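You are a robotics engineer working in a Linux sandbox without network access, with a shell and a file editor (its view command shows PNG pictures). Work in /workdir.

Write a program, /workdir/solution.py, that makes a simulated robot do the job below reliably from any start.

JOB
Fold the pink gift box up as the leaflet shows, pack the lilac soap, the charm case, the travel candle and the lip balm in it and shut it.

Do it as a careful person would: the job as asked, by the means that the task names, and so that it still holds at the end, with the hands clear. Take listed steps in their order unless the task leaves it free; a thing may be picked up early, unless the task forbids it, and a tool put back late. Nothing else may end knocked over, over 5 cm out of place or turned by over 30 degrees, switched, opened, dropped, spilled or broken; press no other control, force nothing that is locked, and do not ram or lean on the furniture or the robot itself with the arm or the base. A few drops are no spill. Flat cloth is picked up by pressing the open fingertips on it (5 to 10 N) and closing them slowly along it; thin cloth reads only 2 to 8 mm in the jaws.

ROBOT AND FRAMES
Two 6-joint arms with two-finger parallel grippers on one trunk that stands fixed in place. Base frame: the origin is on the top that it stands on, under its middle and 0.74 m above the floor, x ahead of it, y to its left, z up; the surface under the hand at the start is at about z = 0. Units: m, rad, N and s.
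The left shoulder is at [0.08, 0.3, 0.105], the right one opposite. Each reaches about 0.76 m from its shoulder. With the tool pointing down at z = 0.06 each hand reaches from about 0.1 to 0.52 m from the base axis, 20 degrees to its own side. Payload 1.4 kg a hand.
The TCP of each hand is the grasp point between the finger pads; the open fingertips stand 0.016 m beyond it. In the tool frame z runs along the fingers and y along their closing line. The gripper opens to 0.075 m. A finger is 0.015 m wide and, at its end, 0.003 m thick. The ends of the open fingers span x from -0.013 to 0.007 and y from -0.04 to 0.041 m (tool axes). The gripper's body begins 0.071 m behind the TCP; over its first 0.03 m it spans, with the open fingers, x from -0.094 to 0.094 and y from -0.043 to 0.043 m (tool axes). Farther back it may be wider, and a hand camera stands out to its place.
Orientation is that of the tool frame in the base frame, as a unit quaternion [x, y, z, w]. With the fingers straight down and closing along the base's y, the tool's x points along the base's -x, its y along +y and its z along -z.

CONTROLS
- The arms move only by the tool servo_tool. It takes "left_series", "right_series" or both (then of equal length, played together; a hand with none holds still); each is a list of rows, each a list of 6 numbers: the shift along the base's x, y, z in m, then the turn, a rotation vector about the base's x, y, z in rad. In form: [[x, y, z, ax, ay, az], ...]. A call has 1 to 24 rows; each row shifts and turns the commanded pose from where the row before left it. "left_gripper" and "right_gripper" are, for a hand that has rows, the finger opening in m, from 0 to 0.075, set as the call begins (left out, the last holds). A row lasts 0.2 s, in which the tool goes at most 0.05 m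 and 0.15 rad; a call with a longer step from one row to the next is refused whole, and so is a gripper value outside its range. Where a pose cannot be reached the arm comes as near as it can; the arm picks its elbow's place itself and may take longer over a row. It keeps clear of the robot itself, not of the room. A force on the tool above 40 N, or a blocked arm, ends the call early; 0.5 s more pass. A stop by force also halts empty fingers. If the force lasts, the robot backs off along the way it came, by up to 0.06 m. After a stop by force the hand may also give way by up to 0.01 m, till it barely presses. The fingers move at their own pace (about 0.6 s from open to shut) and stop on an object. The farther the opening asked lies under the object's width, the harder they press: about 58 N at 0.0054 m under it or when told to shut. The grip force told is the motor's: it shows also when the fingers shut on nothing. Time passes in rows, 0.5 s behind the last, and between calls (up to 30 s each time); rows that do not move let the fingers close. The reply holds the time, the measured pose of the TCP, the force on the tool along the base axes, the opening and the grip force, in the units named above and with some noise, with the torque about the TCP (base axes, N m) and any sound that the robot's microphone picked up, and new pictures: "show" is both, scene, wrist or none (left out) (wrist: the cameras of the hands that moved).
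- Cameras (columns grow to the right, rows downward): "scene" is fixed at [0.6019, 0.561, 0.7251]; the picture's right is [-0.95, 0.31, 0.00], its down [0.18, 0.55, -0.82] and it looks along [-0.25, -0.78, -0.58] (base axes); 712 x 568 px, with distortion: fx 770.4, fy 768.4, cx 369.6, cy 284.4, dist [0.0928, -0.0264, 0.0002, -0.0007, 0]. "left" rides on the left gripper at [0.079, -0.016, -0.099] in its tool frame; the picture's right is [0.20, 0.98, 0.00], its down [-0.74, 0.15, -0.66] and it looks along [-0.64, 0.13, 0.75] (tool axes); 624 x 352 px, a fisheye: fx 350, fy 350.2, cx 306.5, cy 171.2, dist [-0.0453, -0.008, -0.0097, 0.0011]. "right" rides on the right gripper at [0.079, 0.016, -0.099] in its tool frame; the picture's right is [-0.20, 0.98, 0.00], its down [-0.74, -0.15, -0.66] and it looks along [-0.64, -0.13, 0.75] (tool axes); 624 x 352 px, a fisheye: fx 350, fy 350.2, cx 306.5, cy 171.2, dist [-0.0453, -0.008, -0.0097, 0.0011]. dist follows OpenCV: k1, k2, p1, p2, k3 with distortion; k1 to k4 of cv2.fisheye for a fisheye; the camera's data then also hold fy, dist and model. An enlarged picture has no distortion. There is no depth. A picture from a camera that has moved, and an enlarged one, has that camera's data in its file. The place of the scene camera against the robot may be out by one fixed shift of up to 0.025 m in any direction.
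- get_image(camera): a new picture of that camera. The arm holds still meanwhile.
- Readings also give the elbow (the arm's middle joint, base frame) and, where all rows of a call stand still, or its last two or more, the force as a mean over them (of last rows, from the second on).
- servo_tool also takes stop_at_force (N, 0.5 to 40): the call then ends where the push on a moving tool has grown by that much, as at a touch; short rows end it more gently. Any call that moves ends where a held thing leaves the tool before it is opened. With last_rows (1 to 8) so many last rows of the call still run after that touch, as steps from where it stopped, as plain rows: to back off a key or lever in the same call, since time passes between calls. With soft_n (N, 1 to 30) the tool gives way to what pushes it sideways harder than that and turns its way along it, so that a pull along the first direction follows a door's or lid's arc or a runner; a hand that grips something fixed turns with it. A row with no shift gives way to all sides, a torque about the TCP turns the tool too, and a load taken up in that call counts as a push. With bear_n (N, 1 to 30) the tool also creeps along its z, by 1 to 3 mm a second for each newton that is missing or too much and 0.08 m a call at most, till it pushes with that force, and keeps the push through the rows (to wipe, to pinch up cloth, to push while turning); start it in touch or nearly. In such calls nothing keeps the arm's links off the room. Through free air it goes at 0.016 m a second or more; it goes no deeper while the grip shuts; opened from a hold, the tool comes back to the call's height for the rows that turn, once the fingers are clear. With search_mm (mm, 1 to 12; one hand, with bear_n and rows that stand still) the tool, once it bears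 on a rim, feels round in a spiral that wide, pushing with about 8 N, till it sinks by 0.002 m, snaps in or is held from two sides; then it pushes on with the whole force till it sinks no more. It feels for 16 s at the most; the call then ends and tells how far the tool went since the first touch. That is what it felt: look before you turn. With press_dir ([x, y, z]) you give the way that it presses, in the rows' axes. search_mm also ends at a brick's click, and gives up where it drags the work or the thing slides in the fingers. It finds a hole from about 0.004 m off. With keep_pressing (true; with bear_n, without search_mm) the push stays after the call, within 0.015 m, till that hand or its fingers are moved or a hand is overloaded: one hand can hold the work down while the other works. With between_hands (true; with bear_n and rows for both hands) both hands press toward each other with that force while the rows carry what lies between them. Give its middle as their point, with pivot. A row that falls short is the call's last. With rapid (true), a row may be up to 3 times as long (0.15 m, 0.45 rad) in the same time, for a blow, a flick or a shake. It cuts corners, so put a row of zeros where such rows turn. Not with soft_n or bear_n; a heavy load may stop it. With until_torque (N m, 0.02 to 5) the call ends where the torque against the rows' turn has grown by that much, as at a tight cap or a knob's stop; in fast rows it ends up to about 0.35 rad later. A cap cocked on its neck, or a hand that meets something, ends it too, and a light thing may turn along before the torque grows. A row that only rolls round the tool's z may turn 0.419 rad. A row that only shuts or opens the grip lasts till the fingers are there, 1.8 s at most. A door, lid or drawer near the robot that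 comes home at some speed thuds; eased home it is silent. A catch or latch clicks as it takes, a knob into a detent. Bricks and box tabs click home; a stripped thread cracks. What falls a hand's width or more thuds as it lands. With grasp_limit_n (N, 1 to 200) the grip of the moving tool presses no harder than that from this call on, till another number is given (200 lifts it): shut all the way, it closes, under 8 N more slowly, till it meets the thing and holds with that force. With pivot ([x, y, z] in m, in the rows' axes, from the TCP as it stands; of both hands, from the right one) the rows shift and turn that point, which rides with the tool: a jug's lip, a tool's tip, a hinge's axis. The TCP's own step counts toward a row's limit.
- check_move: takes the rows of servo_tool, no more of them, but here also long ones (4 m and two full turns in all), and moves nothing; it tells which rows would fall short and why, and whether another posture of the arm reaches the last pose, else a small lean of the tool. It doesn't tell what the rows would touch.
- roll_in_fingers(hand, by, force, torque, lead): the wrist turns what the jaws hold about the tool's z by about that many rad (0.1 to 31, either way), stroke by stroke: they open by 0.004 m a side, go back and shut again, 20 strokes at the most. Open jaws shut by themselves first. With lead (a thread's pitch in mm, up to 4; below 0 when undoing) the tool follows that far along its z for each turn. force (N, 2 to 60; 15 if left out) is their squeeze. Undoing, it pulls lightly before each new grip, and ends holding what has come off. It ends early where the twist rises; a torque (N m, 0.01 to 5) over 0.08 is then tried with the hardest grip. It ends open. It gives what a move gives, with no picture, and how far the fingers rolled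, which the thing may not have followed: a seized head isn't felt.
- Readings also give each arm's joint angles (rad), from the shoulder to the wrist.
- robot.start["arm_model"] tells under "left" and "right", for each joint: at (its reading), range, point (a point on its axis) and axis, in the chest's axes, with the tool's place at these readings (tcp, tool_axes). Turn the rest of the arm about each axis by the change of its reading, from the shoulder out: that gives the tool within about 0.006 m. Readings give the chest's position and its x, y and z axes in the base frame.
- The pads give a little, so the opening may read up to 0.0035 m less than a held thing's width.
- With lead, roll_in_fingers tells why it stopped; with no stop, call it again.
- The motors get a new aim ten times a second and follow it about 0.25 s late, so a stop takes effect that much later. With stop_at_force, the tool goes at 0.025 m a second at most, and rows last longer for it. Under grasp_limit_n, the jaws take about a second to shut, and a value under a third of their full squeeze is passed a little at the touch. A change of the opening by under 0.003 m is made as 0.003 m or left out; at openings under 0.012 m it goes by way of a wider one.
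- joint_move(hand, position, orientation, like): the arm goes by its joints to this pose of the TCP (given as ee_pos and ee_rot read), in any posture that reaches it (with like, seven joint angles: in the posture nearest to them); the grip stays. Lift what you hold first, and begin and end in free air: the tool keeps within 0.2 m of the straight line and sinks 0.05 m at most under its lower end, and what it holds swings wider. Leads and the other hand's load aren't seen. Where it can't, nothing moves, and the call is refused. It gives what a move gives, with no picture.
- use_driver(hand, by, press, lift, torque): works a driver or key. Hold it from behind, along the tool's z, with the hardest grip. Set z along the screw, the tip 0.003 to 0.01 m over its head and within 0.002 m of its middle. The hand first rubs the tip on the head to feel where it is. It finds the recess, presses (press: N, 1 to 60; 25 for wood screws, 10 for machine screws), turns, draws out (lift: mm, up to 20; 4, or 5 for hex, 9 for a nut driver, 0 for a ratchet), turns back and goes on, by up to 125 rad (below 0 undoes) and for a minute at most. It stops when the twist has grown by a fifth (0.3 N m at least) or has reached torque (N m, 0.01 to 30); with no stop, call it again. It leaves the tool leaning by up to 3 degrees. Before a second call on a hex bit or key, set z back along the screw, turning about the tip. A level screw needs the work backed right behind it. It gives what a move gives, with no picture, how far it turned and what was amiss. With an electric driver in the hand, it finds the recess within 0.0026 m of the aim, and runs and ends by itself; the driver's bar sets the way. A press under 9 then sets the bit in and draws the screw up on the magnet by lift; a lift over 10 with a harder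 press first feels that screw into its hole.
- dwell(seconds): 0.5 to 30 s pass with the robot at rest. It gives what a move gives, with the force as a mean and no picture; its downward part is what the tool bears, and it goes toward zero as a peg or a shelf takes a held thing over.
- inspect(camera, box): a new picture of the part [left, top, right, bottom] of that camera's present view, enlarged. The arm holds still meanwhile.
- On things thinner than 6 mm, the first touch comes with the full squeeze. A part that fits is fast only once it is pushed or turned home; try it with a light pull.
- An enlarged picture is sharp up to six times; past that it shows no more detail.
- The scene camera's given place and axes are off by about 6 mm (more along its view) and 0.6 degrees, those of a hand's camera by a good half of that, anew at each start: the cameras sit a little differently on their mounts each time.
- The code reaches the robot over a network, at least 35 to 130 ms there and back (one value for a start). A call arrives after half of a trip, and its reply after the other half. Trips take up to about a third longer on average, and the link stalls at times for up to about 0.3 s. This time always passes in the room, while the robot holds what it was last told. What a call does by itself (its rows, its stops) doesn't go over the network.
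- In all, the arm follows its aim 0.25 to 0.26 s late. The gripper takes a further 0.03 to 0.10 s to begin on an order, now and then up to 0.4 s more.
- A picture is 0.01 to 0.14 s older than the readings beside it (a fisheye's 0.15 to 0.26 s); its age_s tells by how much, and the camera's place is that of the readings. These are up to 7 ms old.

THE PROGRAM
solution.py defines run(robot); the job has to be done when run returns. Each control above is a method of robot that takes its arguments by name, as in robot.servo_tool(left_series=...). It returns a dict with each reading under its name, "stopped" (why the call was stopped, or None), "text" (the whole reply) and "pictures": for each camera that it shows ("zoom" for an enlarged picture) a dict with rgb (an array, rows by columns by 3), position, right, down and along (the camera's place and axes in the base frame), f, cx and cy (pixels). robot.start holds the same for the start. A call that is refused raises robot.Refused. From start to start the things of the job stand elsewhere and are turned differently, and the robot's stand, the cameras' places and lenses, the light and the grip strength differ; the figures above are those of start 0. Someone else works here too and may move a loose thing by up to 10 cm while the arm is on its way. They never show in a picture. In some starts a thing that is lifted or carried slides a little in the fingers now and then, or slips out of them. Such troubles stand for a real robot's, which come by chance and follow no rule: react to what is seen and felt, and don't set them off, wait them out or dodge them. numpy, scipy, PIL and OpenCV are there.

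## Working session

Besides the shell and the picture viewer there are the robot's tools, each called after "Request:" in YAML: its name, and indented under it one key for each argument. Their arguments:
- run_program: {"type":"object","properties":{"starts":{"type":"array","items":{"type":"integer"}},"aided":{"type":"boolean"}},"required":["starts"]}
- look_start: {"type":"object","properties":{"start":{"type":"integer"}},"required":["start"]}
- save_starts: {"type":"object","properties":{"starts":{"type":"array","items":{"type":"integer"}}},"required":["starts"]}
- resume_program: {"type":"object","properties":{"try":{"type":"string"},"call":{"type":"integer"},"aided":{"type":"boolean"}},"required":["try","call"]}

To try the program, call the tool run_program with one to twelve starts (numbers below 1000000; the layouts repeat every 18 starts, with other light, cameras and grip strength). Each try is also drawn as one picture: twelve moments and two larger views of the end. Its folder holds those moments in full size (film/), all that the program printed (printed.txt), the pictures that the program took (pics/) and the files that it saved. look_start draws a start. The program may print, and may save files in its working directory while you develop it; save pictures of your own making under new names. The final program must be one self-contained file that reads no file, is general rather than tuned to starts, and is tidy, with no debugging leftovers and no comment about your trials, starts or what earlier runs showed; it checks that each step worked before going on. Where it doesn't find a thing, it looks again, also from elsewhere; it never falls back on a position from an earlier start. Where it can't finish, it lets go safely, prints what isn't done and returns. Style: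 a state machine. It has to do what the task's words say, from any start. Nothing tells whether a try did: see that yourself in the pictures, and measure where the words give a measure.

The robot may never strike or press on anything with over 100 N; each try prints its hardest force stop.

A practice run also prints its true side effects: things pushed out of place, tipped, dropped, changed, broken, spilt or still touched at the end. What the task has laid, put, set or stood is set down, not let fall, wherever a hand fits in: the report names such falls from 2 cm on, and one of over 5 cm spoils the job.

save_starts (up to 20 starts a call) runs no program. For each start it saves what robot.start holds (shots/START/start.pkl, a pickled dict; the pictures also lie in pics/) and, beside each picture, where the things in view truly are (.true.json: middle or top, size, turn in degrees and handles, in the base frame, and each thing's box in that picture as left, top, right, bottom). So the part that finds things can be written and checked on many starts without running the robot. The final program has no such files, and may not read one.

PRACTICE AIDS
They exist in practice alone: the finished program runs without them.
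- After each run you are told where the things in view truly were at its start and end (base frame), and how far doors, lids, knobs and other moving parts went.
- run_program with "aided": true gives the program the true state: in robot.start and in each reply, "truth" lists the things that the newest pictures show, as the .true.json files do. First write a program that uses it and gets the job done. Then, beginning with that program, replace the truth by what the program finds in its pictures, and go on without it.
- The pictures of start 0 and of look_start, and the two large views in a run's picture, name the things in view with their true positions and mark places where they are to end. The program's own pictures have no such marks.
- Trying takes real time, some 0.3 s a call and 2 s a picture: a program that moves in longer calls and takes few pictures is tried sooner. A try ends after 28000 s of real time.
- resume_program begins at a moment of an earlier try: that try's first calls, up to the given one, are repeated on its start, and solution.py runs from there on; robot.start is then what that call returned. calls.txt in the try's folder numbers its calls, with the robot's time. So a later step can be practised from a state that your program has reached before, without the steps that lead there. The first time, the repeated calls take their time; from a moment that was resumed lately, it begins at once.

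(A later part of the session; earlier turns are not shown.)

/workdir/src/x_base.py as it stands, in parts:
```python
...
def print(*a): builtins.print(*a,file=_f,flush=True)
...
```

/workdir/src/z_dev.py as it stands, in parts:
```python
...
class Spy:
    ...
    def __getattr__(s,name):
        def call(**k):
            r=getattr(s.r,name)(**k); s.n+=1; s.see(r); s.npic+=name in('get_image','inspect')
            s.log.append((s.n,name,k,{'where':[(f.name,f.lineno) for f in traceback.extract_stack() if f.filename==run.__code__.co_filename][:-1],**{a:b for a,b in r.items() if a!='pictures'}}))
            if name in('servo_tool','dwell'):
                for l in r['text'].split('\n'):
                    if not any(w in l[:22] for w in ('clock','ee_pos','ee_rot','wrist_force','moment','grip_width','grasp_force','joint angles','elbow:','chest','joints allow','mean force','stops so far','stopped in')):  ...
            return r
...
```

Request:
run_program:
  starts: [108,109,110,111,112,113,114,115,116,117,118,119]

```text
start 108: the program ran to its end; ended at 881 s after 537 calls; force stops 0; side effects: none; picture: runs/085_start108/film.png
truly, at the start (base frame, m): pink gift box middle [0.261, -0.298, 0.002], turned 85.0 degrees; lilac soap middle [0.399, -0.546, 0.013], turned 122.0 degrees; pink gift box inside top [0.26, -0.298, 0.003], turned 85.0 degrees; charm case middle [0.178, -0.55, 0.015], turned 152.0 degrees; travel candle middle [0.12, -0.053, 0.014], turned -34.0 degrees; lip balm middle [0.407, -0.005, 0.012], turned -84.0 degrees; pink gift box inner wall middle [0.399, -0.309, 0.002], turned to 0.0 degrees (shut 90.0, open 0.0); pink gift box wall top middle [0.374, -0.307, 0.002], turned to -0.0 degrees (shut 90.0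, open 0.0); pink gift box front wall middle [0.349, -0.305, 0.002], turned to -0.0 degrees (shut 90.0, open 0.0); pink gift box right front ear middle [0.361, -0.193, 0.002], turned to -0.0 degrees (shut 90.0, open 0.0); pink gift box left front ear middle [0.342, -0.418, 0.002], turned to -0.0 degrees (shut 90.0, open 0.0); pink gift box right side middle [0.271, -0.185, 0.002], turned to 0.0 degrees (shut 90.0, open 0.0); pink gift box left side middle [0.252, -0.411, 0.002], turned to 0.0 degrees (shut 90.0, open 0.0); pink gift box back wall middle [0.173, -0.291, 0.002], turned to -0.0 degrees (shut 90.0, open 0.0); pink gift box right back ear middle [0.183, -0.178, 0.002], turned to 0.0 degrees (shut 90.0, open 0.0); pink gift box left back ear middle [0.165, -0.403, 0.002], turned to 0.0 degrees (shut 90.0, open 0.0)
truly, at the end (base frame, m): pink gift box inside top [0.268, 0.088, 0.003], turned -176.0 degrees; pink gift box lid middle [0.268, 0.083, 0.044], turned to 93.1 degrees (shut 90.0, open 0.0); pink gift box wall top middle [0.263, 0.153, 0.045], turned to 86.6 degrees (shut 90.0, open 0.0); pink gift box left side middle [0.359, 0.097, 0.023], turned to 89.1 degrees (shut 90.0, open 0.0); pink gift box lid flap middle [0.263, 0.146, 0.027], turned to 84.7 degrees (shut 90.0, open 0.0); pink gift box back wall middle [0.273, 0.022, 0.023], turned to 87.0 degrees (shut 90.0, open 0.0); pink gift box inner wall middle [0.263, 0.15, 0.024], turned to 93.9 degrees (shut 90.0, open 0.0); pink gift box front wall middle [0.262, 0.157, 0.023], turned to 89.4 degrees (shut 90.0, open 0.0); pink gift box right side middle [0.176, 0.083, 0.023], turned to 89.1 degrees (shut 90.0, open 0.0)
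truly, parts that move: pink gift box inner wall turns from 90 (shut) to 0 (open) degrees: 0 at the start, 0 to 111.6 on the way, 93.9 at the end; pink gift box wall top turns from 90 (shut) to 0 (open) degrees: -0 at the start, -0 to 88 on the way, 86.6 at the end; pink gift box front wall turns from 90 (shut) to 0 (open) degrees: -0 at the start, -0.1 to 90.7 on the way, 89.4 at the end; pink gift box right front ear turns from 90 (shut) to 0 (open) degrees: -0 at the start, -1.3 to 134.3 on the way, 89.5 at the end; pink gift box left front ear turns from 90 (shut) to 0 (open) degrees: -0 at the start, -1.4 to 160.5 on the way, 89.5 at the end; pink gift box right side turns from 90 (shut) to 0 (open) degrees: 0 at the start, 0 to 136.4 on the way, 89.1 at the end; pink gift box left side turns from 90 (shut) to 0 (open) degrees: 0 at the start, 0 to 135.8 on the way, 89.1 at the end; pink gift box back wall turns from 90 (shut) to 0 (open) degrees: -0 at the start, -1.2 to 90.6 on the way, 87 at the end

start 109: the program ran to its end; ended at 936 s after 564 calls; force stops 0; side effects: none; picture: runs/085_start109/film.png
truly, at the start (base frame, m): pink gift box middle [0.237, -0.318, 0.002], turned 75.0 degrees; lilac soap middle [0.024, -0.542, 0.013], turned -10.0 degrees; pink gift box inside top [0.235, -0.318, 0.003], turned 75.0 degrees; charm case middle [0.254, -0.546, 0.015], turned 30.0 degrees; travel candle middle [0.159, -0.056, 0.014], turned -85.0 degrees; lip balm middle [0.258, -0.087, 0.012], turned -34.0 degrees; pink gift box inner wall middle [0.369, -0.354, 0.002], turned to 0.0 degrees (shut 90.0, open 0.0); pink gift box wall top middle [0.346, -0.348, 0.002], turned to -0.0 degrees (shut 90.0, open 0.0); pink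 gift box right front ear middle [0.353, -0.233, 0.002], turned to -0.0 degrees (shut 90.0, open 0.0); pink gift box front wall middle [0.322, -0.341, 0.002], turned to -0.0 degrees (shut 90.0, open 0.0); pink gift box right side middle [0.266, -0.209, 0.002], turned to 0.0 degrees (shut 90.0, open 0.0); pink gift box left front ear middle [0.294, -0.451, 0.002], turned to -0.0 degrees (shut 90.0, open 0.0); pink gift box left side middle [0.207, -0.427, 0.002], turned to 0.0 degrees (shut 90.0, open 0.0); pink gift box right back ear middle [0.182, -0.186, 0.002], turned to 0.0 degrees (shut 90.0, open 0.0); pink gift box back wall middle [0.151, -0.295, 0.002], turned to -0.0 degrees (shut 90.0, open 0.0); pink gift box left back ear middle [0.122, -0.404, 0.002], turned to 0.0 degrees (shut 90.0, open 0.0)
truly, at the end (base frame, m): pink gift box inside top [0.273, 0.078, 0.003], turned -177.0 degrees; pink gift box lid middle [0.274, 0.072, 0.044], turned to 93.3 degrees (shut 90.0, open 0.0); pink gift box wall top middle [0.27, 0.143, 0.045], turned to 86.9 degrees (shut 90.0, open 0.0); pink gift box left lid wing middle [0.361, 0.079, 0.028], turned to 88.4 degrees (shut 90.0, open 0.0); pink gift box left side middle [0.365, 0.084, 0.023], turned to 89.2 degrees (shut 90.0, open 0.0); pink gift box lid flap middle [0.27, 0.135, 0.026], turned to 84.5 degrees (shut 90.0, open 0.0); pink gift box inner wall middle [0.27, 0.14, 0.024], turned to 93.6 degrees (shut 90.0, open 0.0); pink gift box back wall middle [0.277, 0.012, 0.023], turned to 87.0 degrees (shut 90.0, open 0.0); pink gift box front wall middle [0.27, 0.146, 0.023], turned to 89.4 degrees (shut 90.0, open 0.0); pink gift box right side middle [0.182, 0.075, 0.023], turned to 89.2 degrees (shut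 90.0, open 0.0)
truly, parts that move: pink gift box inner wall turns from 90 (shut) to 0 (open) degrees: 0 at the start, 0 to 112.1 on the way, 93.6 at the end; pink gift box wall top turns from 90 (shut) to 0 (open) degrees: -0 at the start, -0 to 89.8 on the way, 86.9 at the end; pink gift box right front ear turns from 90 (shut) to 0 (open) degrees: -0 at the start, -1.4 to 132.2 on the way, 89.5 at the end; pink gift box front wall turns from 90 (shut) to 0 (open) degrees: -0 at the start, -0.3 to 90.7 on the way, 89.4 at the end; pink gift box right side turns from 90 (shut) to 0 (open) degrees: 0 at the start, 0 to 136.1 on the way, 89.2 at the end; pink gift box left front ear turns from 90 (shut) to 0 (open) degrees: -0 at the start, -0.8 to 155 on the way, 89.5 at the end; pink gift box left side turns from 90 (shut) to 0 (open) degrees: 0 at the start, 0 to 134.9 on the way, 89.2 at the end; pink gift box right back ear turns from 90 (shut) to 0 (open) degrees: 0 at the start, -1.4 to 162.9 on the way, 89.3 at the end

start 110: the program ran to its end; ended at 1306 s after 782 calls; force stops 0; side effects: none; picture: runs/085_start110/film.png
truly, at the start (base frame, m): pink gift box middle [0.262, 0.269, 0.002], turned -110.0 degrees; lilac soap middle [0.514, 0.425, 0.013], turned -10.0 degrees; pink gift box inside top [0.263, 0.269, 0.003], turned -110.0 degrees; charm case middle [0.47, 0.541, 0.015], turned 48.0 degrees; travel candle middle [0.183, 0.087, 0.014], turned 58.0 degrees; lip balm middle [0.131, 0.042, 0.012], turned -72.0 degrees; pink gift box left front ear middle [0.214, 0.406, 0.002], turned to -0.0 degrees (shut 90.0, open 0.0); leaflet middle [0.5, -0.023, 0.133], turned -141.0 degrees; pink gift box left side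 middle [0.299, 0.376, 0.002], turned to 0.0 degrees (shut 90.0, open 0.0); pink gift box inner wall middle [0.132, 0.315, 0.002], turned to 0.0 degrees (shut 90.0, open 0.0); pink gift box wall top middle [0.155, 0.307, 0.002], turned to -0.0 degrees (shut 90.0, open 0.0); pink gift box front wall middle [0.178, 0.299, 0.002], turned to -0.0 degrees (shut 90.0, open 0.0); pink gift box left back ear middle [0.382, 0.346, 0.002], turned to 0.0 degrees (shut 90.0, open 0.0); pink gift box right lid wing middle [0.391, 0.114, 0.002], turned to 0.0 degrees (shut 90.0, open 0.0); pink gift box right front ear middle [0.139, 0.193, 0.002], turned to -0.0 degrees (shut 90.0, open 0.0); pink gift box back wall middle [0.345, 0.24, 0.002], turned to -0.0 degrees (shut 90.0, open 0.0)
truly, at the end (base frame, m): pink gift box middle [0.237, 0.069, 0.002], turned -30.0 degrees; pink gift box inside top [0.237, 0.071, 0.003], turned -30.0 degrees; pink gift box lid middle [0.24, 0.075, 0.044], turned to 93.2 degrees (shut 90.0, open 0.0); pink gift box left lid wing middle [0.163, 0.116, 0.028], turned to 89.5 degrees (shut 90.0, open 0.0); pink gift box back wall middle [0.27, 0.128, 0.023], turned to 87.0 degrees (shut 90.0, open 0.0); pink gift box left side middle [0.157, 0.115, 0.023], turned to 89.1 degrees (shut 90.0, open 0.0); pink gift box wall top middle [0.205, 0.014, 0.045], turned to 83.7 degrees (shut 90.0, open 0.0); pink gift box lid flap middle [0.209, 0.021, 0.027], turned to 84.6 degrees (shut 90.0, open 0.0); pink gift box inner wall middle [0.207, 0.017, 0.024], turned to 96.9 degrees (shut 90.0, open 0.0); pink gift box front wall middle [0.203, 0.011, 0.023], turned to 89.4 degrees (shut 90.0, open 0.0); pink gift box right side middle [0.316, 0.024,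 0.023], turned to 90.4 degrees (shut 90.0, open 0.0); leaflet middle [0.496, -0.021, 0.133], turned -142.0 degrees
truly, parts that move: pink gift box left front ear turns from 90 (shut) to 0 (open) degrees: -0 at the start, -1.8 to 131.3 on the way, 89.5 at the end; pink gift box left side turns from 90 (shut) to 0 (open) degrees: 0 at the start, 0 to 136.2 on the way, 89.1 at the end; pink gift box inner wall turns from 90 (shut) to 0 (open) degrees: 0 at the start, 0 to 112.2 on the way, 96.9 at the end; pink gift box wall top turns from 90 (shut) to 0 (open) degrees: -0 at the start, -0 to 86.1 on the way, 83.7 at the end; pink gift box front wall turns from 90 (shut) to 0 (open) degrees: -0 at the start, -0 to 90.7 on the way, 89.4 at the end; pink gift box left back ear turns from 90 (shut) to 0 (open) degrees: 0 at the start, -1.4 to 164.4 on the way, 89.3 at the end; pink gift box right lid wing turns from 90 (shut) to 0 (open) degrees: 0 at the start, 0 to 172 on the way, 89.7 at the end; pink gift box right front ear turns from 90 (shut) to 0 (open) degrees: -0 at the start, -1.5 to 152.1 on the way, 89.6 at the end

start 111: the program ran to its end; ended at 916 s after 576 calls; force stops 0; side effects: none; picture: runs/085_start111/film.png
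truly, at the start (base frame, m): pink gift box middle [0.201, 0.117, 0.002], turned 85.0 degrees; lilac soap middle [0.158, -0.16, 0.013], turned 19.0 degrees; pink gift box inside top [0.199, 0.117, 0.003], turned 85.0 degrees; charm case middle [0.272, -0.081, 0.015], turned 136.0 degrees; travel candle middle [0.207, 0.445, 0.014], turned -177.0 degrees; lip balm middle [0.307, 0.373, 0.012], turned 30.0 degrees; pink gift box right front ear middle [0.301, 0.221, 0.002], turned to -0.0 degrees (shut 90.0, open 0.0); pink gift box right side middle [0.211, 0.229, 0.002], turned to 0.0 degrees (shut 90.0, open 0.0); pink gift box inner wall middle [0.338, 0.104, 0.002], turned to 0.0 degrees (shut 90.0, open 0.0); pink gift box wall top middle [0.313, 0.106, 0.002], turned to -0.0 degrees (shut 90.0, open 0.0); pink gift box front wall middle [0.289, 0.109, 0.002], turned to -0.0 degrees (shut 90.0, open 0.0); pink gift box right back ear middle [0.124, 0.237, 0.002], turned to 0.0 degrees (shut 90.0, open 0.0); pink gift box left front ear middle [0.281, -0.004, 0.002], turned to -0.0 degrees (shut 90.0, open 0.0); pink gift box back wall middle [0.113, 0.125, 0.002], turned to -0.0 degrees (shut 90.0, open 0.0); pink gift box left side middle [0.191, 0.004, 0.002], turned to 0.0 degrees (shut 90.0, open 0.0); pink gift box right lid wing middle [0.037, 0.235, 0.002], turned to 0.0 degrees (shut 90.0, open 0.0)
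truly, at the end (base frame, m): pink gift box inside top [0.282, 0.082, 0.003], turned -176.0 degrees; pink gift box lid middle [0.283, 0.076, 0.044], turned to 93.6 degrees (shut 90.0, open 0.0); pink gift box wall top middle [0.278, 0.147, 0.045], turned to 90.0 degrees (shut 90.0, open 0.0); pink gift box left lid wing middle [0.37, 0.084, 0.028], turned to 88.0 degrees (shut 90.0, open 0.0); pink gift box lid flap middle [0.279, 0.139, 0.026], turned to 84.2 degrees (shut 90.0, open 0.0); pink gift box left side middle [0.374, 0.089, 0.023], turned to 89.2 degrees (shut 90.0, open 0.0); pink gift box inner wall middle [0.278, 0.144, 0.023], turned to 90.6 degrees (shut 90.0, open 0.0); pink gift box back wall middle [0.286, 0.016, 0.023], turned to 87.1 degrees (shut 90.0, open 0.0); pink gift box front wall middle [0.278, 0.15, 0.023], turned to 89.4 degrees (shut 90.0, open 0.0); pink gift box right side middle [0.191, 0.078, 0.023], turned to 89.2 degrees (shut 90.0, open 0.0)
truly, parts that move: pink gift box right front ear turns from 90 (shut) to 0 (open) degrees: -0 at the start, -1.3 to 133.6 on the way, 89.5 at the end; pink gift box right side turns from 90 (shut) to 0 (open) degrees: 0 at the start, 0 to 136.5 on the way, 89.2 at the end; pink gift box inner wall turns from 90 (shut) to 0 (open) degrees: 0 at the start, 0 to 111.7 on the way, 90.6 at the end; pink gift box wall top turns from 90 (shut) to 0 (open) degrees: -0 at the start, -0 to 98.7 on the way, 90 at the end; pink gift box front wall turns from 90 (shut) to 0 (open) degrees: -0 at the start, -0.2 to 91.6 on the way, 89.4 at the end; pink gift box right back ear turns from 90 (shut) to 0 (open) degrees: 0 at the start, -1.3 to 164.4 on the way, 89.3 at the end; pink gift box left front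 ear turns from 90 (shut) to 0 (open) degrees: -0 at the start, -1.4 to 157.5 on the way, 89.5 at the end; pink gift box back wall turns from 90 (shut) to 0 (open) degrees: -0 at the start, -1 to 90.6 on the way, 87.1 at the end

start 112: the program ran to its end; ended at 1353 s after 839 calls; force stops 0; side effects: none; picture: runs/085_start112/film.png
truly, at the start (base frame, m): pink gift box middle [0.279, -0.375, 0.002], turned -18.0 degrees; lilac soap middle [0.154, -0.106, 0.013], turned -106.0 degrees; pink gift box inside top [0.279, -0.374, 0.003], turned -18.0 degrees; charm case middle [0.037, -0.109, 0.015], turned -102.0 degrees; travel candle middle [0.477, -0.445, 0.014], turned 169.0 degrees; lip balm middle [0.28, -0.601, 0.012], turned -128.0 degrees; pink gift box right back ear middle [0.413, -0.326, 0.002], turned to 0.0 degrees (shut 90.0, open 0.0); pink gift box right lid wing middle [0.429, -0.241, 0.002], turned to 0.0 degrees (shut 90.0, open 0.0); pink gift box back wall middle [0.305, -0.291, 0.002], turned to -0.0 degrees (shut 90.0, open 0.0); pink gift box lid middle [0.33, -0.212, 0.002], turned to -0.0 degrees (shut 90.0, open 0.0); pink gift box right side middle [0.386, -0.41, 0.002], turned to 0.0 degrees (shut 90.0, open 0.0); pink gift box lid flap middle [0.354, -0.137, 0.002], turned to 0.0 degrees (shut 90.0, open 0.0); pink gift box left lid wing middle [0.233, -0.178, 0.002], turned to 0.0 degrees (shut 90.0, open 0.0); pink gift box left back ear middle [0.197, -0.258, 0.002], turned to 0.0 degrees (shut 90.0, open 0.0); pink gift box right front ear middle [0.359, -0.496, 0.002], turned to -0.0 degrees (shut 90.0, open 0.0); pink gift box front wall middle [0.252, -0.459, 0.002], turned to -0.0 degrees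 (shut 90.0, open 0.0)
truly, at the end (base frame, m): pink gift box middle [0.245, -0.074, 0.002], turned -152.0 degrees; pink gift box inside top [0.246, -0.076, 0.003], turned -152.0 degrees; pink gift box lid middle [0.248, -0.081, 0.045], turned to 92.8 degrees (shut 90.0, open 0.0); pink gift box right lid wing middle [0.171, -0.12, 0.029], turned to 89.5 degrees (shut 90.0, open 0.0); pink gift box wall top middle [0.215, -0.019, 0.045], turned to 79.0 degrees (shut 90.0, open 0.0); pink gift box right side middle [0.164, -0.118, 0.023], turned to 89.1 degrees (shut 90.0, open 0.0); pink gift box lid flap middle [0.218, -0.025, 0.028], turned to 85.0 degrees (shut 90.0, open 0.0); pink gift box inner wall middle [0.216, -0.021, 0.025], turned to 101.4 degrees (shut 90.0, open 0.0); pink gift box back wall middle [0.277, -0.134, 0.023], turned to 87.0 degrees (shut 90.0, open 0.0); pink gift box front wall middle [0.213, -0.016, 0.023], turned to 89.5 degrees (shut 90.0, open 0.0); pink gift box left side middle [0.325, -0.031, 0.023], turned to 90.6 degrees (shut 90.0, open 0.0); leaflet middle [0.452, 0.014, 0.133], turned -50.0 degrees
truly, parts that move: pink gift box right back ear turns from 90 (shut) to 0 (open) degrees: 0 at the start, -1.3 to 165.1 on the way, 89.4 at the end; pink gift box right lid wing turns from 90 (shut) to 0 (open) degrees: 0 at the start, 0 to 172 on the way, 89.5 at the end; pink gift box back wall turns from 90 (shut) to 0 (open) degrees: -0 at the start, -1.2 to 90.6 on the way, 87 at the end; pink gift box lid turns from 90 (shut) to 0 (open) degrees: -0 at the start, -0.6 to 92.8 on the way, 92.8 at the end; pink gift box right side turns from 90 (shut) to 0 (open) degrees: 0 at the start, 0 to 136.2 on the way, 89.1 at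 the end; pink gift box lid flap turns from 90 (shut) to 0 (open) degrees: 0 at the start, 0 to 105.9 on the way, 85 at the end; pink gift box left lid wing turns from 90 (shut) to 0 (open) degrees: 0 at the start, 0 to 172 on the way, 89.9 at the end; pink gift box left back ear turns from 90 (shut) to 0 (open) degrees: 0 at the start, -1.4 to 165.2 on the way, 89.4 at the end

start 113: the program ran to its end; ended at 326 s after 185 calls; force stops 0; side effects: none; picture: runs/085_start113/film.png
truly, at the start (base frame, m): pink gift box middle [0.322, 0.24, 0.002], turned 116.0 degrees; lilac soap middle [0.224, 0.012, 0.013], turned 120.0 degrees; pink gift box inside top [0.32, 0.239, 0.003], turned 116.0 degrees; charm case middle [0.014, 0.126, 0.015], turned 166.0 degrees; travel candle middle [0.253, 0.443, 0.014], turned 104.0 degrees; lip balm middle [0.296, 0.539, 0.012], turned -97.0 degrees; pink gift box right front ear middle [0.354, 0.381, 0.002], turned to -0.0 degrees (shut 90.0, open 0.0); pink gift box right side middle [0.273, 0.342, 0.002], turned to 0.0 degrees (shut 90.0, open 0.0); pink gift box right back ear middle [0.194, 0.303, 0.002], turned to 0.0 degrees (shut 90.0, open 0.0); pink gift box right lid wing middle [0.121, 0.256, 0.002], turned to 0.0 degrees (shut 90.0, open 0.0); pink gift box front wall middle [0.401, 0.278, 0.002], turned to -0.0 degrees (shut 90.0, open 0.0); pink gift box wall top middle [0.424, 0.289, 0.002], turned to -0.0 degrees (shut 90.0, open 0.0); pink gift box inner wall middle [0.446, 0.3, 0.002], turned to 0.0 degrees (shut 90.0, open 0.0); pink gift box left back ear middle [0.292, 0.1, 0.002], turned to 0.0 degrees (shut 90.0, open 0.0); pink gift box left lid wing middle [0.21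, 0.071, 0.002], turned to 0.0 degrees (shut 90.0, open 0.0); pink gift box back wall middle [0.243, 0.201, 0.002], turned to -0.0 degrees (shut 90.0, open 0.0)
truly, at the end (base frame, m): pink gift box middle [0.322, 0.24, 0.002], turned 116.0 degrees; lilac soap middle [0.194, 0.563, 0.013], turned -44.0 degrees; pink gift box inside top [0.32, 0.239, 0.003], turned 116.0 degrees; charm case middle [-0.029, 0.168, 0.015], turned 163.0 degrees; travel candle middle [0.253, 0.443, 0.014], turned 104.0 degrees; lip balm middle [0.296, 0.539, 0.012], turned -97.0 degrees
truly, parts that move: pink gift box right front ear turns from 90 (shut) to 0 (open) degrees: -0 at the start, -0 to -0 on the way, 0 at the end; pink gift box right side turns from 90 (shut) to 0 (open) degrees: 0 at the start, 0 to 0 on the way, 0 at the end; pink gift box right back ear turns from 90 (shut) to 0 (open) degrees: 0 at the start, 0 to 0 on the way, -0 at the end; pink gift box right lid wing turns from 90 (shut) to 0 (open) degrees: 0 at the start, 0 to 0 on the way, 0 at the end; pink gift box front wall turns from 90 (shut) to 0 (open) degrees: -0 at the start, -0 to -0 on the way, 0 at the end; pink gift box wall top turns from 90 (shut) to 0 (open) degrees: -0 at the start, -0 to -0 on the way, 0 at the end; pink gift box inner wall turns from 90 (shut) to 0 (open) degrees: 0 at the start, 0 to 0 on the way, 0 at the end; pink gift box left back ear turns from 90 (shut) to 0 (open) degrees: 0 at the start, 0 to 0 on the way, -0 at the end
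Not done: the box is not shut. Stopped at 'survey' (no progress). Gifts not packed: lilac soap, charm case, travel candle, lip balm.

start 114: the program ran to its end; ended at 981 s after 584 calls; force stops 0; side effects: none; picture: runs/085_start114/film.png
truly, at the start (base frame, m): pink gift box middle [0.252, -0.288, 0.002], turned 116.0 degrees; lilac soap middle [0.188, -0.497, 0.013], turned -49.0 degrees; pink gift box inside top [0.251, -0.289, 0.003], turned 116.0 degrees; charm case middle [0.279, -0.515, 0.015], turned 161.0 degrees; travel candle middle [0.1, -0.069, 0.014], turned -115.0 degrees; lip balm middle [0.236, -0.079, 0.012], turned -170.0 degrees; pink gift box left front ear middle [0.383, -0.351, 0.002], turned to -0.0 degrees (shut 90.0, open 0.0); pink gift box inner wall middle [0.376, -0.228, 0.002], turned to 0.0 degrees (shut 90.0, open 0.0); pink gift box wall top middle [0.354, -0.239, 0.002], turned to -0.0 degrees (shut 90.0, open 0.0); pink gift box front wall middle [0.332, -0.25, 0.002], turned to -0.0 degrees (shut 90.0, open 0.0); pink gift box left side middle [0.301, -0.39, 0.002], turned to 0.0 degrees (shut 90.0, open 0.0); pink gift box right front ear middle [0.285, -0.147, 0.002], turned to -0.0 degrees (shut 90.0, open 0.0); pink gift box left back ear middle [0.222, -0.428, 0.002], turned to 0.0 degrees (shut 90.0, open 0.0); pink gift box right side middle [0.203, -0.186, 0.002], turned to 0.0 degrees (shut 90.0, open 0.0); pink gift box back wall middle [0.173, -0.327, 0.002], turned to -0.0 degrees (shut 90.0, open 0.0); pink gift box right back ear middle [0.124, -0.225, 0.002], turned to 0.0 degrees (shut 90.0, open 0.0)
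truly, at the end (base frame, m): pink gift box inside top [0.271, 0.082, 0.003], turned -176.0 degrees; pink gift box lid middle [0.272, 0.076, 0.044], turned to 93.1 degrees (shut 90.0, open 0.0); pink gift box wall top middle [0.266, 0.147, 0.045], turned to 85.3 degrees (shut 90.0, open 0.0); pink gift box left lid wing middle [0.359, 0.086, 0.028], turned to 88.4 degrees (shut 90.0, open 0.0); pink gift box lid flap middle [0.267, 0.139, 0.027], turned to 84.7 degrees (shut 90.0, open 0.0); pink gift box left side middle [0.363, 0.091, 0.023], turned to 89.1 degrees (shut 90.0, open 0.0); pink gift box inner wall middle [0.267, 0.144, 0.024], turned to 95.3 degrees (shut 90.0, open 0.0); pink gift box back wall middle [0.276, 0.016, 0.023], turned to 87.0 degrees (shut 90.0, open 0.0); pink gift box front wall middle [0.266, 0.15, 0.023], turned to 89.4 degrees (shut 90.0, open 0.0); pink gift box right side middle [0.18, 0.076, 0.023], turned to 89.1 degrees (shut 90.0, open 0.0)
truly, parts that move: pink gift box left front ear turns from 90 (shut) to 0 (open) degrees: -0 at the start, -1.4 to 161.5 on the way, 89.5 at the end; pink gift box inner wall turns from 90 (shut) to 0 (open) degrees: 0 at the start, -0.1 to 111.6 on the way, 95.3 at the end; pink gift box wall top turns from 90 (shut) to 0 (open) degrees: -0 at the start, -0 to 87.9 on the way, 85.3 at the end; pink gift box front wall turns from 90 (shut) to 0 (open) degrees: -0 at the start, -0.4 to 90.8 on the way, 89.4 at the end; pink gift box left side turns from 90 (shut) to 0 (open) degrees: 0 at the start, 0 to 136.2 on the way, 89.1 at the end; pink gift box right front ear turns from 90 (shut) to 0 (open) degrees: -0 at the start, -1.4 to 132.3 on the way, 89.5 at the end; pink gift box left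 back ear turns from 90 (shut) to 0 (open) degrees: 0 at the start, -1.4 to 165 on the way, 89.4 at the end; pink gift box right side turns from 90 (shut) to 0 (open) degrees: 0 at the start, 0 to 136.2 on the way, 89.1 at the end

start 115: the program ran to its end; ended at 1643 s after 959 calls; force stops 0; side effects: none; picture: runs/085_start115/film.png
truly, at the start (base frame, m): pink gift box middle [0.265, -0.342, 0.002], turned 66.0 degrees; lilac soap middle [0.115, -0.592, 0.013], turned -172.0 degrees; pink gift box inside top [0.264, -0.341, 0.003], turned 66.0 degrees; charm case middle [0.318, -0.644, 0.015], turned 15.0 degrees; travel candle middle [0.2, -0.096, 0.014], turned 151.0 degrees; lip balm middle [0.32, -0.092, 0.012], turned 122.0 degrees; pink gift box right front ear middle [0.394, -0.275, 0.002], turned to -0.0 degrees (shut 90.0, open 0.0); pink gift box front wall middle [0.346, -0.378, 0.002], turned to -0.0 degrees (shut 90.0, open 0.0); pink gift box wall top middle [0.369, -0.388, 0.002], turned to -0.0 degrees (shut 90.0, open 0.0); pink gift box right side middle [0.311, -0.239, 0.002], turned to 0.0 degrees (shut 90.0, open 0.0); pink gift box inner wall middle [0.391, -0.398, 0.002], turned to 0.0 degrees (shut 90.0, open 0.0); pink gift box right back ear middle [0.231, -0.203, 0.002], turned to 0.0 degrees (shut 90.0, open 0.0); pink gift box left front ear middle [0.302, -0.482, 0.002], turned to -0.0 degrees (shut 90.0, open 0.0); pink gift box back wall middle [0.185, -0.306, 0.002], turned to -0.0 degrees (shut 90.0, open 0.0); pink gift box left side middle [0.22, -0.446, 0.002], turned to 0.0 degrees (shut 90.0, open 0.0); pink gift box right lid wing middle [0.148, -0.178, 0.002], turned to 0.0 degrees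 (shut 90.0, open 0.0)
truly, at the end (base frame, m): pink gift box middle [0.267, 0.111, 0.002], turned 178.0 degrees; lilac soap middle [0.216, 0.109, 0.016], turned 0.0 degrees; pink gift box inside top [0.267, 0.109, 0.003], turned 178.0 degrees; charm case middle [0.317, 0.116, 0.018], turned 90.0 degrees; travel candle middle [0.276, 0.072, 0.017], turned -60.0 degrees; lip balm middle [0.265, 0.122, 0.015], turned 56.0 degrees; pink gift box lid flap middle [0.265, 0.053, 0.157], turned to 86.8 degrees (shut 90.0, open 0.0); pink gift box lid middle [0.265, 0.027, 0.097], turned to 44.1 degrees (shut 90.0, open 0.0); pink gift box left lid wing middle [0.355, 0.041, 0.098], turned to 80.8 degrees (shut 90.0, open 0.0); pink gift box right lid wing middle [0.176, 0.046, 0.098], turned to 82.1 degrees (shut 90.0, open 0.0); pink gift box left back ear middle [0.342, 0.043, 0.03], turned to 85.0 degrees (shut 90.0, open 0.0); pink gift box left side middle [0.366, 0.108, 0.022], turned to 68.9 degrees (shut 90.0, open 0.0); pink gift box back wall middle [0.265, 0.031, 0.019], turned to 53.8 degrees (shut 90.0, open 0.0); pink gift box left front ear middle [0.343, 0.176, 0.031], turned to 81.2 degrees (shut 90.0, open 0.0); pink gift box right back ear middle [0.189, 0.048, 0.03], turned to 84.9 degrees (shut 90.0, open 0.0); pink gift box inner wall middle [0.27, 0.21, 0.035], turned to 65.0 degrees (shut 90.0, open 0.0)
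truly, parts that move: pink gift box right front ear turns from 90 (shut) to 0 (open) degrees: -0 at the start, -1.4 to 133 on the way, 67.9 at the end; pink gift box front wall turns from 90 (shut) to 0 (open) degrees: -0 at the start, -0.4 to 90.7 on the way, 13.1 at the end; pink gift box wall top turns from 90 (shut) to 0 (open) degrees: -0 at the start, -0 to 86.2 on the way, 47.7 at the end; pink gift box right side turns from 90 (shut) to 0 (open) degrees: 0 at the start, 0 to 135.9 on the way, 69.5 at the end; pink gift box inner wall turns from 90 (shut) to 0 (open) degrees: 0 at the start, -0.1 to 111.5 on the way, 65 at the end; pink gift box right back ear turns from 90 (shut) to 0 (open) degrees: 0 at the start, -1.4 to 164.9 on the way, 84.9 at the end; pink gift box left front ear turns from 90 (shut) to 0 (open) degrees: -0 at the start, -1.3 to 159 on the way, 81.2 at the end; pink gift box back wall turns from 90 (shut) to 0 (open) degrees: -0 at the start, -1 to 95.6 on the way, 53.8 at the end
Not done: the box is not shut. Stopped at 'raise lid' (no progress). Gifts not packed: none.

start 116: the program ran to its end; ended at 988 s after 576 calls; force stops 0; side effects: none; picture: runs/085_start116/film.png
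truly, at the start (base frame, m): pink gift box middle [0.298, -0.315, 0.002], turned 94.0 degrees; lilac soap middle [0.15, -0.521, 0.013], turned -130.0 degrees; pink gift box inside top [0.296, -0.316, 0.003], turned 94.0 degrees; charm case middle [0.367, -0.587, 0.015], turned 163.0 degrees; travel candle middle [0.04, -0.126, 0.014], turned 0.0 degrees; lip balm middle [0.256, -0.065, 0.012], turned 129.0 degrees; pink gift box front wall middle [0.386, -0.31, 0.002], turned to -0.0 degrees (shut 90.0, open 0.0); pink gift box wall top middle [0.411, -0.308, 0.002], turned to -0.0 degrees (shut 90.0, open 0.0); pink gift box inner wall middle [0.435, -0.306, 0.002], turned to 0.0 degrees (shut 90.0, open 0.0); pink gift box right front ear middle [0.381, -0.197, 0.002], turned to -0.0 degrees (shut 90.0, open 0.0); pink gift box left front ear middle [0.396, -0.422, 0.002], turned to -0.0 degrees (shut 90.0, open 0.0); pink gift box right side middle [0.29, -0.203, 0.002], turned to 0.0 degrees (shut 90.0, open 0.0); pink gift box left side middle [0.306, -0.428, 0.002], turned to 0.0 degrees (shut 90.0, open 0.0); pink gift box back wall middle [0.21, -0.321, 0.002], turned to -0.0 degrees (shut 90.0, open 0.0); pink gift box right back ear middle [0.203, -0.209, 0.002], turned to 0.0 degrees (shut 90.0, open 0.0); pink gift box left back ear middle [0.218, -0.434, 0.002], turned to 0.0 degrees (shut 90.0, open 0.0)
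truly, at the end (base frame, m): pink gift box middle [0.277, 0.091, 0.002], turned -176.0 degrees; pink gift box inside top [0.277, 0.089, 0.003], turned -176.0 degrees; pink gift box lid middle [0.277, 0.084, 0.044], turned to 93.1 degrees (shut 90.0, open 0.0); pink gift box wall top middle [0.273, 0.155, 0.045], turned to 86.9 degrees (shut 90.0, open 0.0); pink gift box left lid wing middle [0.364, 0.093, 0.028], turned to 88.5 degrees (shut 90.0, open 0.0); pink gift box left side middle [0.368, 0.097, 0.023], turned to 89.1 degrees (shut 90.0, open 0.0); pink gift box lid flap middle [0.273, 0.147, 0.027], turned to 84.7 degrees (shut 90.0, open 0.0); pink gift box back wall middle [0.281, 0.024, 0.023], turned to 87.0 degrees (shut 90.0, open 0.0); pink gift box inner wall middle [0.273, 0.151, 0.024], turned to 93.7 degrees (shut 90.0, open 0.0); pink gift box front wall middle [0.272, 0.158, 0.023], turned to 89.4 degrees (shut 90.0, open 0.0); pink gift box right side middle [0.185, 0.085, 0.023], turned to 89.1 degrees (shut 90.0, open 0.0)
truly, parts that move: pink gift box front wall turns from 90 (shut) to 0 (open) degrees: -0 at the start, -0.2 to 90.7 on the way, 89.4 at the end; pink gift box wall top turns from 90 (shut) to 0 (open) degrees: -0 at the start, -0 to 89.6 on the way, 86.9 at the end; pink gift box inner wall turns from 90 (shut) to 0 (open) degrees: 0 at the start, 0 to 112.2 on the way, 93.7 at the end; pink gift box right front ear turns from 90 (shut) to 0 (open) degrees: -0 at the start, -1.5 to 135.3 on the way, 89.5 at the end; pink gift box left front ear turns from 90 (shut) to 0 (open) degrees: -0 at the start, -2.2 to 154.9 on the way, 89.5 at the end; pink gift box right side turns from 90 (shut) to 0 (open) degrees: 0 at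 the start, 0 to 137 on the way, 89.1 at the end; pink gift box left side turns from 90 (shut) to 0 (open) degrees: 0 at the start, 0 to 136.8 on the way, 89.1 at the end; pink gift box back wall turns from 90 (shut) to 0 (open) degrees: -0 at the start, -1.2 to 90.6 on the way, 87 at the end

start 117: the program ran to its end; ended at 956 s after 569 calls; force stops 0; side effects: none; picture: runs/085_start117/film.png
truly, at the start (base frame, m): pink gift box middle [0.259, -0.22, 0.002], turned 57.0 degrees; lilac soap middle [0.025, -0.494, 0.013], turned -44.0 degrees; pink gift box inside top [0.258, -0.219, 0.003], turned 57.0 degrees; charm case middle [0.296, -0.456, 0.015], turned 51.0 degrees; travel candle middle [0.352, 0.101, 0.014], turned -120.0 degrees; lip balm middle [0.246, -0.009, 0.012], turned -90.0 degrees; pink gift box inner wall middle [0.374, -0.295, 0.002], turned to 0.0 degrees (shut 90.0, open 0.0); pink gift box wall top middle [0.354, -0.282, 0.002], turned to -0.0 degrees (shut 90.0, open 0.0); pink gift box front wall middle [0.333, -0.268, 0.002], turned to -0.0 degrees (shut 90.0, open 0.0); pink gift box right front ear middle [0.397, -0.175, 0.002], turned to -0.0 degrees (shut 90.0, open 0.0); pink gift box left front ear middle [0.272, -0.364, 0.002], turned to -0.0 degrees (shut 90.0, open 0.0); pink gift box right side middle [0.322, -0.125, 0.002], turned to 0.0 degrees (shut 90.0, open 0.0); pink gift box left side middle [0.197, -0.314, 0.002], turned to 0.0 degrees (shut 90.0, open 0.0); pink gift box back wall middle [0.186, -0.171, 0.002], turned to -0.0 degrees (shut 90.0, open 0.0); pink gift box right back ear middle [0.248, -0.077, 0.002], turned to 0.0 degrees (shut 90.0, open 0.0); pink gift box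 left back ear middle [0.124, -0.266, 0.002], turned to 0.0 degrees (shut 90.0, open 0.0)
truly, at the end (base frame, m): pink gift box middle [0.28, 0.079, 0.002], turned -177.0 degrees; pink gift box inside top [0.28, 0.077, 0.003], turned -177.0 degrees; pink gift box lid middle [0.28, 0.072, 0.044], turned to 93.3 degrees (shut 90.0, open 0.0); pink gift box wall top middle [0.276, 0.142, 0.045], turned to 86.6 degrees (shut 90.0, open 0.0); pink gift box left lid wing middle [0.366, 0.079, 0.028], turned to 91.8 degrees (shut 90.0, open 0.0); pink gift box lid flap middle [0.277, 0.134, 0.027], turned to 85.1 degrees (shut 90.0, open 0.0); pink gift box left side middle [0.372, 0.084, 0.023], turned to 89.1 degrees (shut 90.0, open 0.0); pink gift box inner wall middle [0.277, 0.139, 0.024], turned to 93.4 degrees (shut 90.0, open 0.0); pink gift box front wall middle [0.276, 0.146, 0.023], turned to 89.4 degrees (shut 90.0, open 0.0); pink gift box back wall middle [0.283, 0.011, 0.023], turned to 87.1 degrees (shut 90.0, open 0.0); pink gift box right side middle [0.188, 0.074, 0.023], turned to 89.1 degrees (shut 90.0, open 0.0)
truly, parts that move: pink gift box inner wall turns from 90 (shut) to 0 (open) degrees: 0 at the start, 0 to 112.6 on the way, 93.4 at the end; pink gift box wall top turns from 90 (shut) to 0 (open) degrees: -0 at the start, -0 to 89.8 on the way, 86.6 at the end; pink gift box front wall turns from 90 (shut) to 0 (open) degrees: -0 at the start, -0.2 to 90.8 on the way, 89.4 at the end; pink gift box right front ear turns from 90 (shut) to 0 (open) degrees: -0 at the start, -1.4 to 133.2 on the way, 89.5 at the end; pink gift box left front ear turns from 90 (shut) to 0 (open) degrees: -0 at the start, -1.4 to 164.2 on the way, 89.5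 at the end; pink gift box right side turns from 90 (shut) to 0 (open) degrees: 0 at the start, 0 to 135.9 on the way, 89.1 at the end; pink gift box left side turns from 90 (shut) to 0 (open) degrees: 0 at the start, 0 to 136.2 on the way, 89.1 at the end; pink gift box back wall turns from 90 (shut) to 0 (open) degrees: -0 at the start, -1.3 to 90.6 on the way, 87.1 at the end

start 118: the program ran to its end; ended at 957 s after 585 calls; force stops 0; side effects: none; picture: runs/085_start118/film.png
truly, at the start (base frame, m): pink gift box middle [0.21, -0.174, 0.002], turned 74.0 degrees; pink gift box inside top [0.208, -0.174, 0.003], turned 74.0 degrees; charm case middle [0.175, -0.439, 0.015], turned 86.0 degrees; travel candle middle [0.161, 0.044, 0.014], turned 121.0 degrees; lip balm middle [0.087, 0.093, 0.012], turned 171.0 degrees; pink gift box inner wall middle [0.342, -0.213, 0.002], turned to 0.0 degrees (shut 90.0, open 0.0); pink gift box wall top middle [0.318, -0.206, 0.002], turned to -0.0 degrees (shut 90.0, open 0.0); pink gift box left front ear middle [0.264, -0.308, 0.002], turned to -0.0 degrees (shut 90.0, open 0.0); pink gift box front wall middle [0.294, -0.199, 0.002], turned to -0.0 degrees (shut 90.0, open 0.0); pink gift box right front ear middle [0.328, -0.092, 0.002], turned to -0.0 degrees (shut 90.0, open 0.0); pink gift box left side middle [0.178, -0.283, 0.002], turned to 0.0 degrees (shut 90.0, open 0.0); pink gift box right side middle [0.242, -0.066, 0.002], turned to 0.0 degrees (shut 90.0, open 0.0); pink gift box left back ear middle [0.094, -0.258, 0.002], turned to 0.0 degrees (shut 90.0, open 0.0); pink gift box back wall middle [0.125, -0.149, 0.002], turned to -0.0 degrees (shut 90.0, open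 0.0); pink gift box right back ear middle [0.158, -0.041, 0.002], turned to 0.0 degrees (shut 90.0, open 0.0); pink gift box left lid wing middle [0.014, -0.224, 0.002], turned to 0.0 degrees (shut 90.0, open 0.0)
truly, at the end (base frame, m): pink gift box inside top [0.275, 0.089, 0.003], turned -176.0 degrees; pink gift box lid middle [0.275, 0.083, 0.045], turned to 92.9 degrees (shut 90.0, open 0.0); pink gift box wall top middle [0.27, 0.154, 0.045], turned to 83.4 degrees (shut 90.0, open 0.0); pink gift box left lid wing middle [0.362, 0.093, 0.029], turned to 88.4 degrees (shut 90.0, open 0.0); pink gift box left side middle [0.366, 0.097, 0.023], turned to 89.1 degrees (shut 90.0, open 0.0); pink gift box lid flap middle [0.27, 0.146, 0.027], turned to 84.9 degrees (shut 90.0, open 0.0); pink gift box back wall middle [0.28, 0.023, 0.023], turned to 87.0 degrees (shut 90.0, open 0.0); pink gift box inner wall middle [0.27, 0.15, 0.024], turned to 97.1 degrees (shut 90.0, open 0.0); pink gift box front wall middle [0.27, 0.157, 0.023], turned to 89.4 degrees (shut 90.0, open 0.0); pink gift box right side middle [0.183, 0.083, 0.023], turned to 89.1 degrees (shut 90.0, open 0.0)
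truly, parts that move: pink gift box inner wall turns from 90 (shut) to 0 (open) degrees: 0 at the start, 0 to 113.2 on the way, 97.1 at the end; pink gift box wall top turns from 90 (shut) to 0 (open) degrees: -0 at the start, -0 to 85.7 on the way, 83.4 at the end; pink gift box left front ear turns from 90 (shut) to 0 (open) degrees: -0 at the start, -1.4 to 159.8 on the way, 89.5 at the end; pink gift box front wall turns from 90 (shut) to 0 (open) degrees: -0 at the start, -0.2 to 90.7 on the way, 89.4 at the end; pink gift box right front ear turns from 90 (shut) to 0 (open) degrees: -0 at the start, -1.3 to 131.5 on the way, 89.5 at the end; pink gift box left side turns from 90 (shut) to 0 (open) degrees: 0 at the start, 0 to 135.9 on the way, 89.1 at the end; pink gift box right side turns from 90 (shut) to 0 (open) degrees: 0 at the start, 0 to 136.6 on the way, 89.1 at the end; pink gift box left back ear turns from 90 (shut) to 0 (open) degrees: 0 at the start, -1.4 to 165.6 on the way, 89.3 at the end

start 119: the program ran to its end; ended at 897 s after 538 calls; force stops 0; side effects: none; picture: runs/085_start119/film.png
truly, at the start (base frame, m): pink gift box middle [0.256, 0.297, 0.002], turned 118.0 degrees; lilac soap middle [0.324, 0.118, 0.013], turned -112.0 degrees; pink gift box inside top [0.254, 0.296, 0.003], turned 118.0 degrees; charm case middle [0.175, 0.034, 0.015], turned 141.0 degrees; travel candle middle [0.37, 0.541, 0.014], turned 123.0 degrees; lip balm middle [0.063, 0.548, 0.012], turned 109.0 degrees; pink gift box left front ear middle [0.389, 0.24, 0.002], turned to -0.0 degrees (shut 90.0, open 0.0); pink gift box wall top middle [0.355, 0.351, 0.002], turned to -0.0 degrees (shut 90.0, open 0.0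); pink gift box inner wall middle [0.377, 0.362, 0.002], turned to 0.0 degrees (shut 90.0, open 0.0); pink gift box front wall middle [0.334, 0.339, 0.002], turned to -0.0 degrees (shut 90.0, open 0.0); pink gift box left side middle [0.309, 0.197, 0.002], turned to 0.0 degrees (shut 90.0, open 0.0); pink gift box right front ear middle [0.282, 0.439, 0.002], turned to -0.0 degrees (shut 90.0, open 0.0); pink gift box left back ear middle [0.232, 0.156, 0.002], turned to 0.0 degrees (shut 90.0, open 0.0); pink gift box right side middle [0.202, 0.397, 0.002], turned to 0.0 degrees (shut 90.0, open 0.0); pink gift box back wall middle [0.178, 0.255, 0.002], turned to -0.0 degrees (shut 90.0, open 0.0); pink gift box right back ear middle [0.125, 0.355, 0.002], turned to 0.0 degrees (shut 90.0, open 0.0)
truly, at the end (base frame, m): pink gift box inside top [0.285, 0.077, 0.003], turned -177.0 degrees; pink gift box lid middle [0.285, 0.071, 0.044], turned to 93.4 degrees (shut 90.0, open 0.0); pink gift box wall top middle [0.281, 0.142, 0.045], turned to 83.3 degrees (shut 90.0, open 0.0); pink gift box left lid wing middle [0.372, 0.078, 0.028], turned to 87.3 degrees (shut 90.0, open 0.0); pink gift box lid flap middle [0.282, 0.134, 0.026], turned to 84.9 degrees (shut 90.0, open 0.0); pink gift box left side middle [0.376, 0.083, 0.023], turned to 89.2 degrees (shut 90.0, open 0.0); pink gift box inner wall middle [0.282, 0.139, 0.024], turned to 96.8 degrees (shut 90.0, open 0.0); pink gift box front wall middle [0.281, 0.145, 0.023], turned to 89.4 degrees (shut 90.0, open 0.0); pink gift box back wall middle [0.288, 0.011, 0.023], turned to 87.1 degrees (shut 90.0, open 0.0); pink gift box right side middle [0.193, 0.074, 0.023], turned to 89.2 degrees (shut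 90.0, open 0.0)
truly, parts that move: pink gift box left front ear turns from 90 (shut) to 0 (open) degrees: -0 at the start, -1.3 to 160.8 on the way, 89.5 at the end; pink gift box wall top turns from 90 (shut) to 0 (open) degrees: -0 at the start, -0 to 86.3 on the way, 83.3 at the end; pink gift box inner wall turns from 90 (shut) to 0 (open) degrees: 0 at the start, 0 to 114.3 on the way, 96.8 at the end; pink gift box front wall turns from 90 (shut) to 0 (open) degrees: -0 at the start, -0.3 to 90.7 on the way, 89.4 at the end; pink gift box left side turns from 90 (shut) to 0 (open) degrees: 0 at the start, 0 to 136.3 on the way, 89.2 at the end; pink gift box right front ear turns from 90 (shut) to 0 (open) degrees: -0 at the start, -1.3 to 132.7 on the way, 89.5 at the end; pink gift box left back ear turns from 90 (shut) to 0 (open) degrees: 0 at the start, -1.4 to 167 on the way, 89.5 at the end; pink gift box right side turns from 90 (shut) to 0 (open) degrees: 0 at the start, 0 to 136.4 on the way, 89.2 at the end
```

```bash
cd /workdir && cd runs/085_start115 && ls pics | wc -l && ls pics | tail -3 && sed -n '520,640p' calls.txt | awk '{printf "%s ",$0; if(NR%6==0)print ""}' | sed 's/servo_tool/s/g;s/get_image/PIC/g' | cut -c1-200; python3 - <<'EOF'
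import cv2,glob,numpy as np,re
calls=[l.split() for l in open('calls.txt')]
pn=[c[0] for c in calls if any('get_image' in w for w in c)]
fs=[f for f in sorted(glob.glob('pics/*.png'),key=lambda s:int(s.split('/')[-1].split('_')[0])) if '/000_' not in f]
print(len(pn),len(fs))
sel=[(n,f) for n,f in zip(pn[-len(fs):],fs[-len(pn):]) if int(re.sub(r'\D','',n))>480][:30]
ims=[]
for n,f in sel:
    a=cv2.resize(cv2.imread(f),(390,220)); cv2.putText(a,n+f[-9:-4],(5,20),0,0.6,(0,255,255),2); ims.append(a)
while len(ims)%5: ims.append(ims[0]*0)
cv2.imwrite('/workdir/tmp/a.png',np.vstack([np.hstack(ims[i:i+5]) for i in range(0,len(ims),5)]))
EOF
```

```text
278
984_right.png
993_right.json
993_right.png
520 870.1 s s 521 875.6 s s 522 879.4 s s 523 880.4 s s 524 881.7 s s 525 883.5 s s 
526 884.4 s s 527 885.4 s s 528 886.6 s s 529 888.2 s s 530 888.3 s PIC 531 892.5 s s 
532 896.3 s s 533 896.4 s PIC 534 896.5 s PIC 535 900.7 s s 536 904.3 s s 537 905.1 s s 
538 905.9 s s 539 907.1 s s 540 908.5 s s 541 909.3 s s 542 913.2 s s 543 913.2 s PIC 
544 917.6 s s 545 921.4 s s 546 922.6 s s 547 923.5 s s 548 924.5 s s 549 925.5 s s 
550 926.9 s s 551 928.9 s s 552 931.5 s s 553 933.5 s s 554 933.6 s PIC 555 936.0 s s 
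556 938.6 s s 557 939.6 s s 558 940.5 s s 559 941.3 s s 560 942.3 s s 561 943.5 s s 
562 944.5 s s 563 945.7 s s 564 946.5 s s 565 947.8 s s 566 949.2 s s 567 950.0 s s 
568 950.8 s s 569 951.8 s s 570 955.4 s s 571 958.6 s s 572 958.7 s PIC 573 958.8 s PIC 
574 964.9 s s 575 969.2 s s 576 970.0 s s 577 971.2 s s 578 972.6 s s 579 973.4 s s 
580 977.8 s s 581 977.9 s PIC 582 983.0 s s 583 983.8 s s 584 984.8 s s 585 985.8 s s 
586 987.2 s s 587 989.2 s s 588 994.3 s s 589 996.3 s s 590 996.4 s PIC 591 998.5 s s 
592 1001.3 s s 593 1002.3 s s 594 1003.3 s s 595 1004.1 s s 596 1005.1 s s 597 1006.3 s s 
598 1007.3 s s 599 1009.1 s s 600 1009.9 s s 601 1010.8 s s 602 1012.1 s s 603 1012.9 s s 
604 1013.7 s s 605 1014.5 s s 606 1015.5 s s 607 1019.1 s s 608 1022.3 s s 609 1022.4 s PIC 
610 1022.5 s PIC 611 1028.6 s s 612 1032.8 s s 613 1033.6 s s 614 1034.8 s s 615 1036.2 s s 
616 1037.0 s s 617 1041.4 s s 618 1041.5 s PIC 619 1046.3 s s 620 1047.1 s s 621 1048.1 s s 
622 1049.1 s s 623 1050.5 s s 624 1052.5 s s 625 1057.5 s s 626 1059.5 s s 627 1059.6 s PIC 
628 1061.7 s s 629 1064.5 s s 630 1065.6 s s 631 1066.4 s s 632 1067.2 s s 633 1068.2 s s 
634 1069.4 s s 635 1070.4 s s 636 1071.4 s s 637 1072.8 s s 638 1073.6 s s 639 1075.0 s s 
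640 1075.8 s s 
136 136
```

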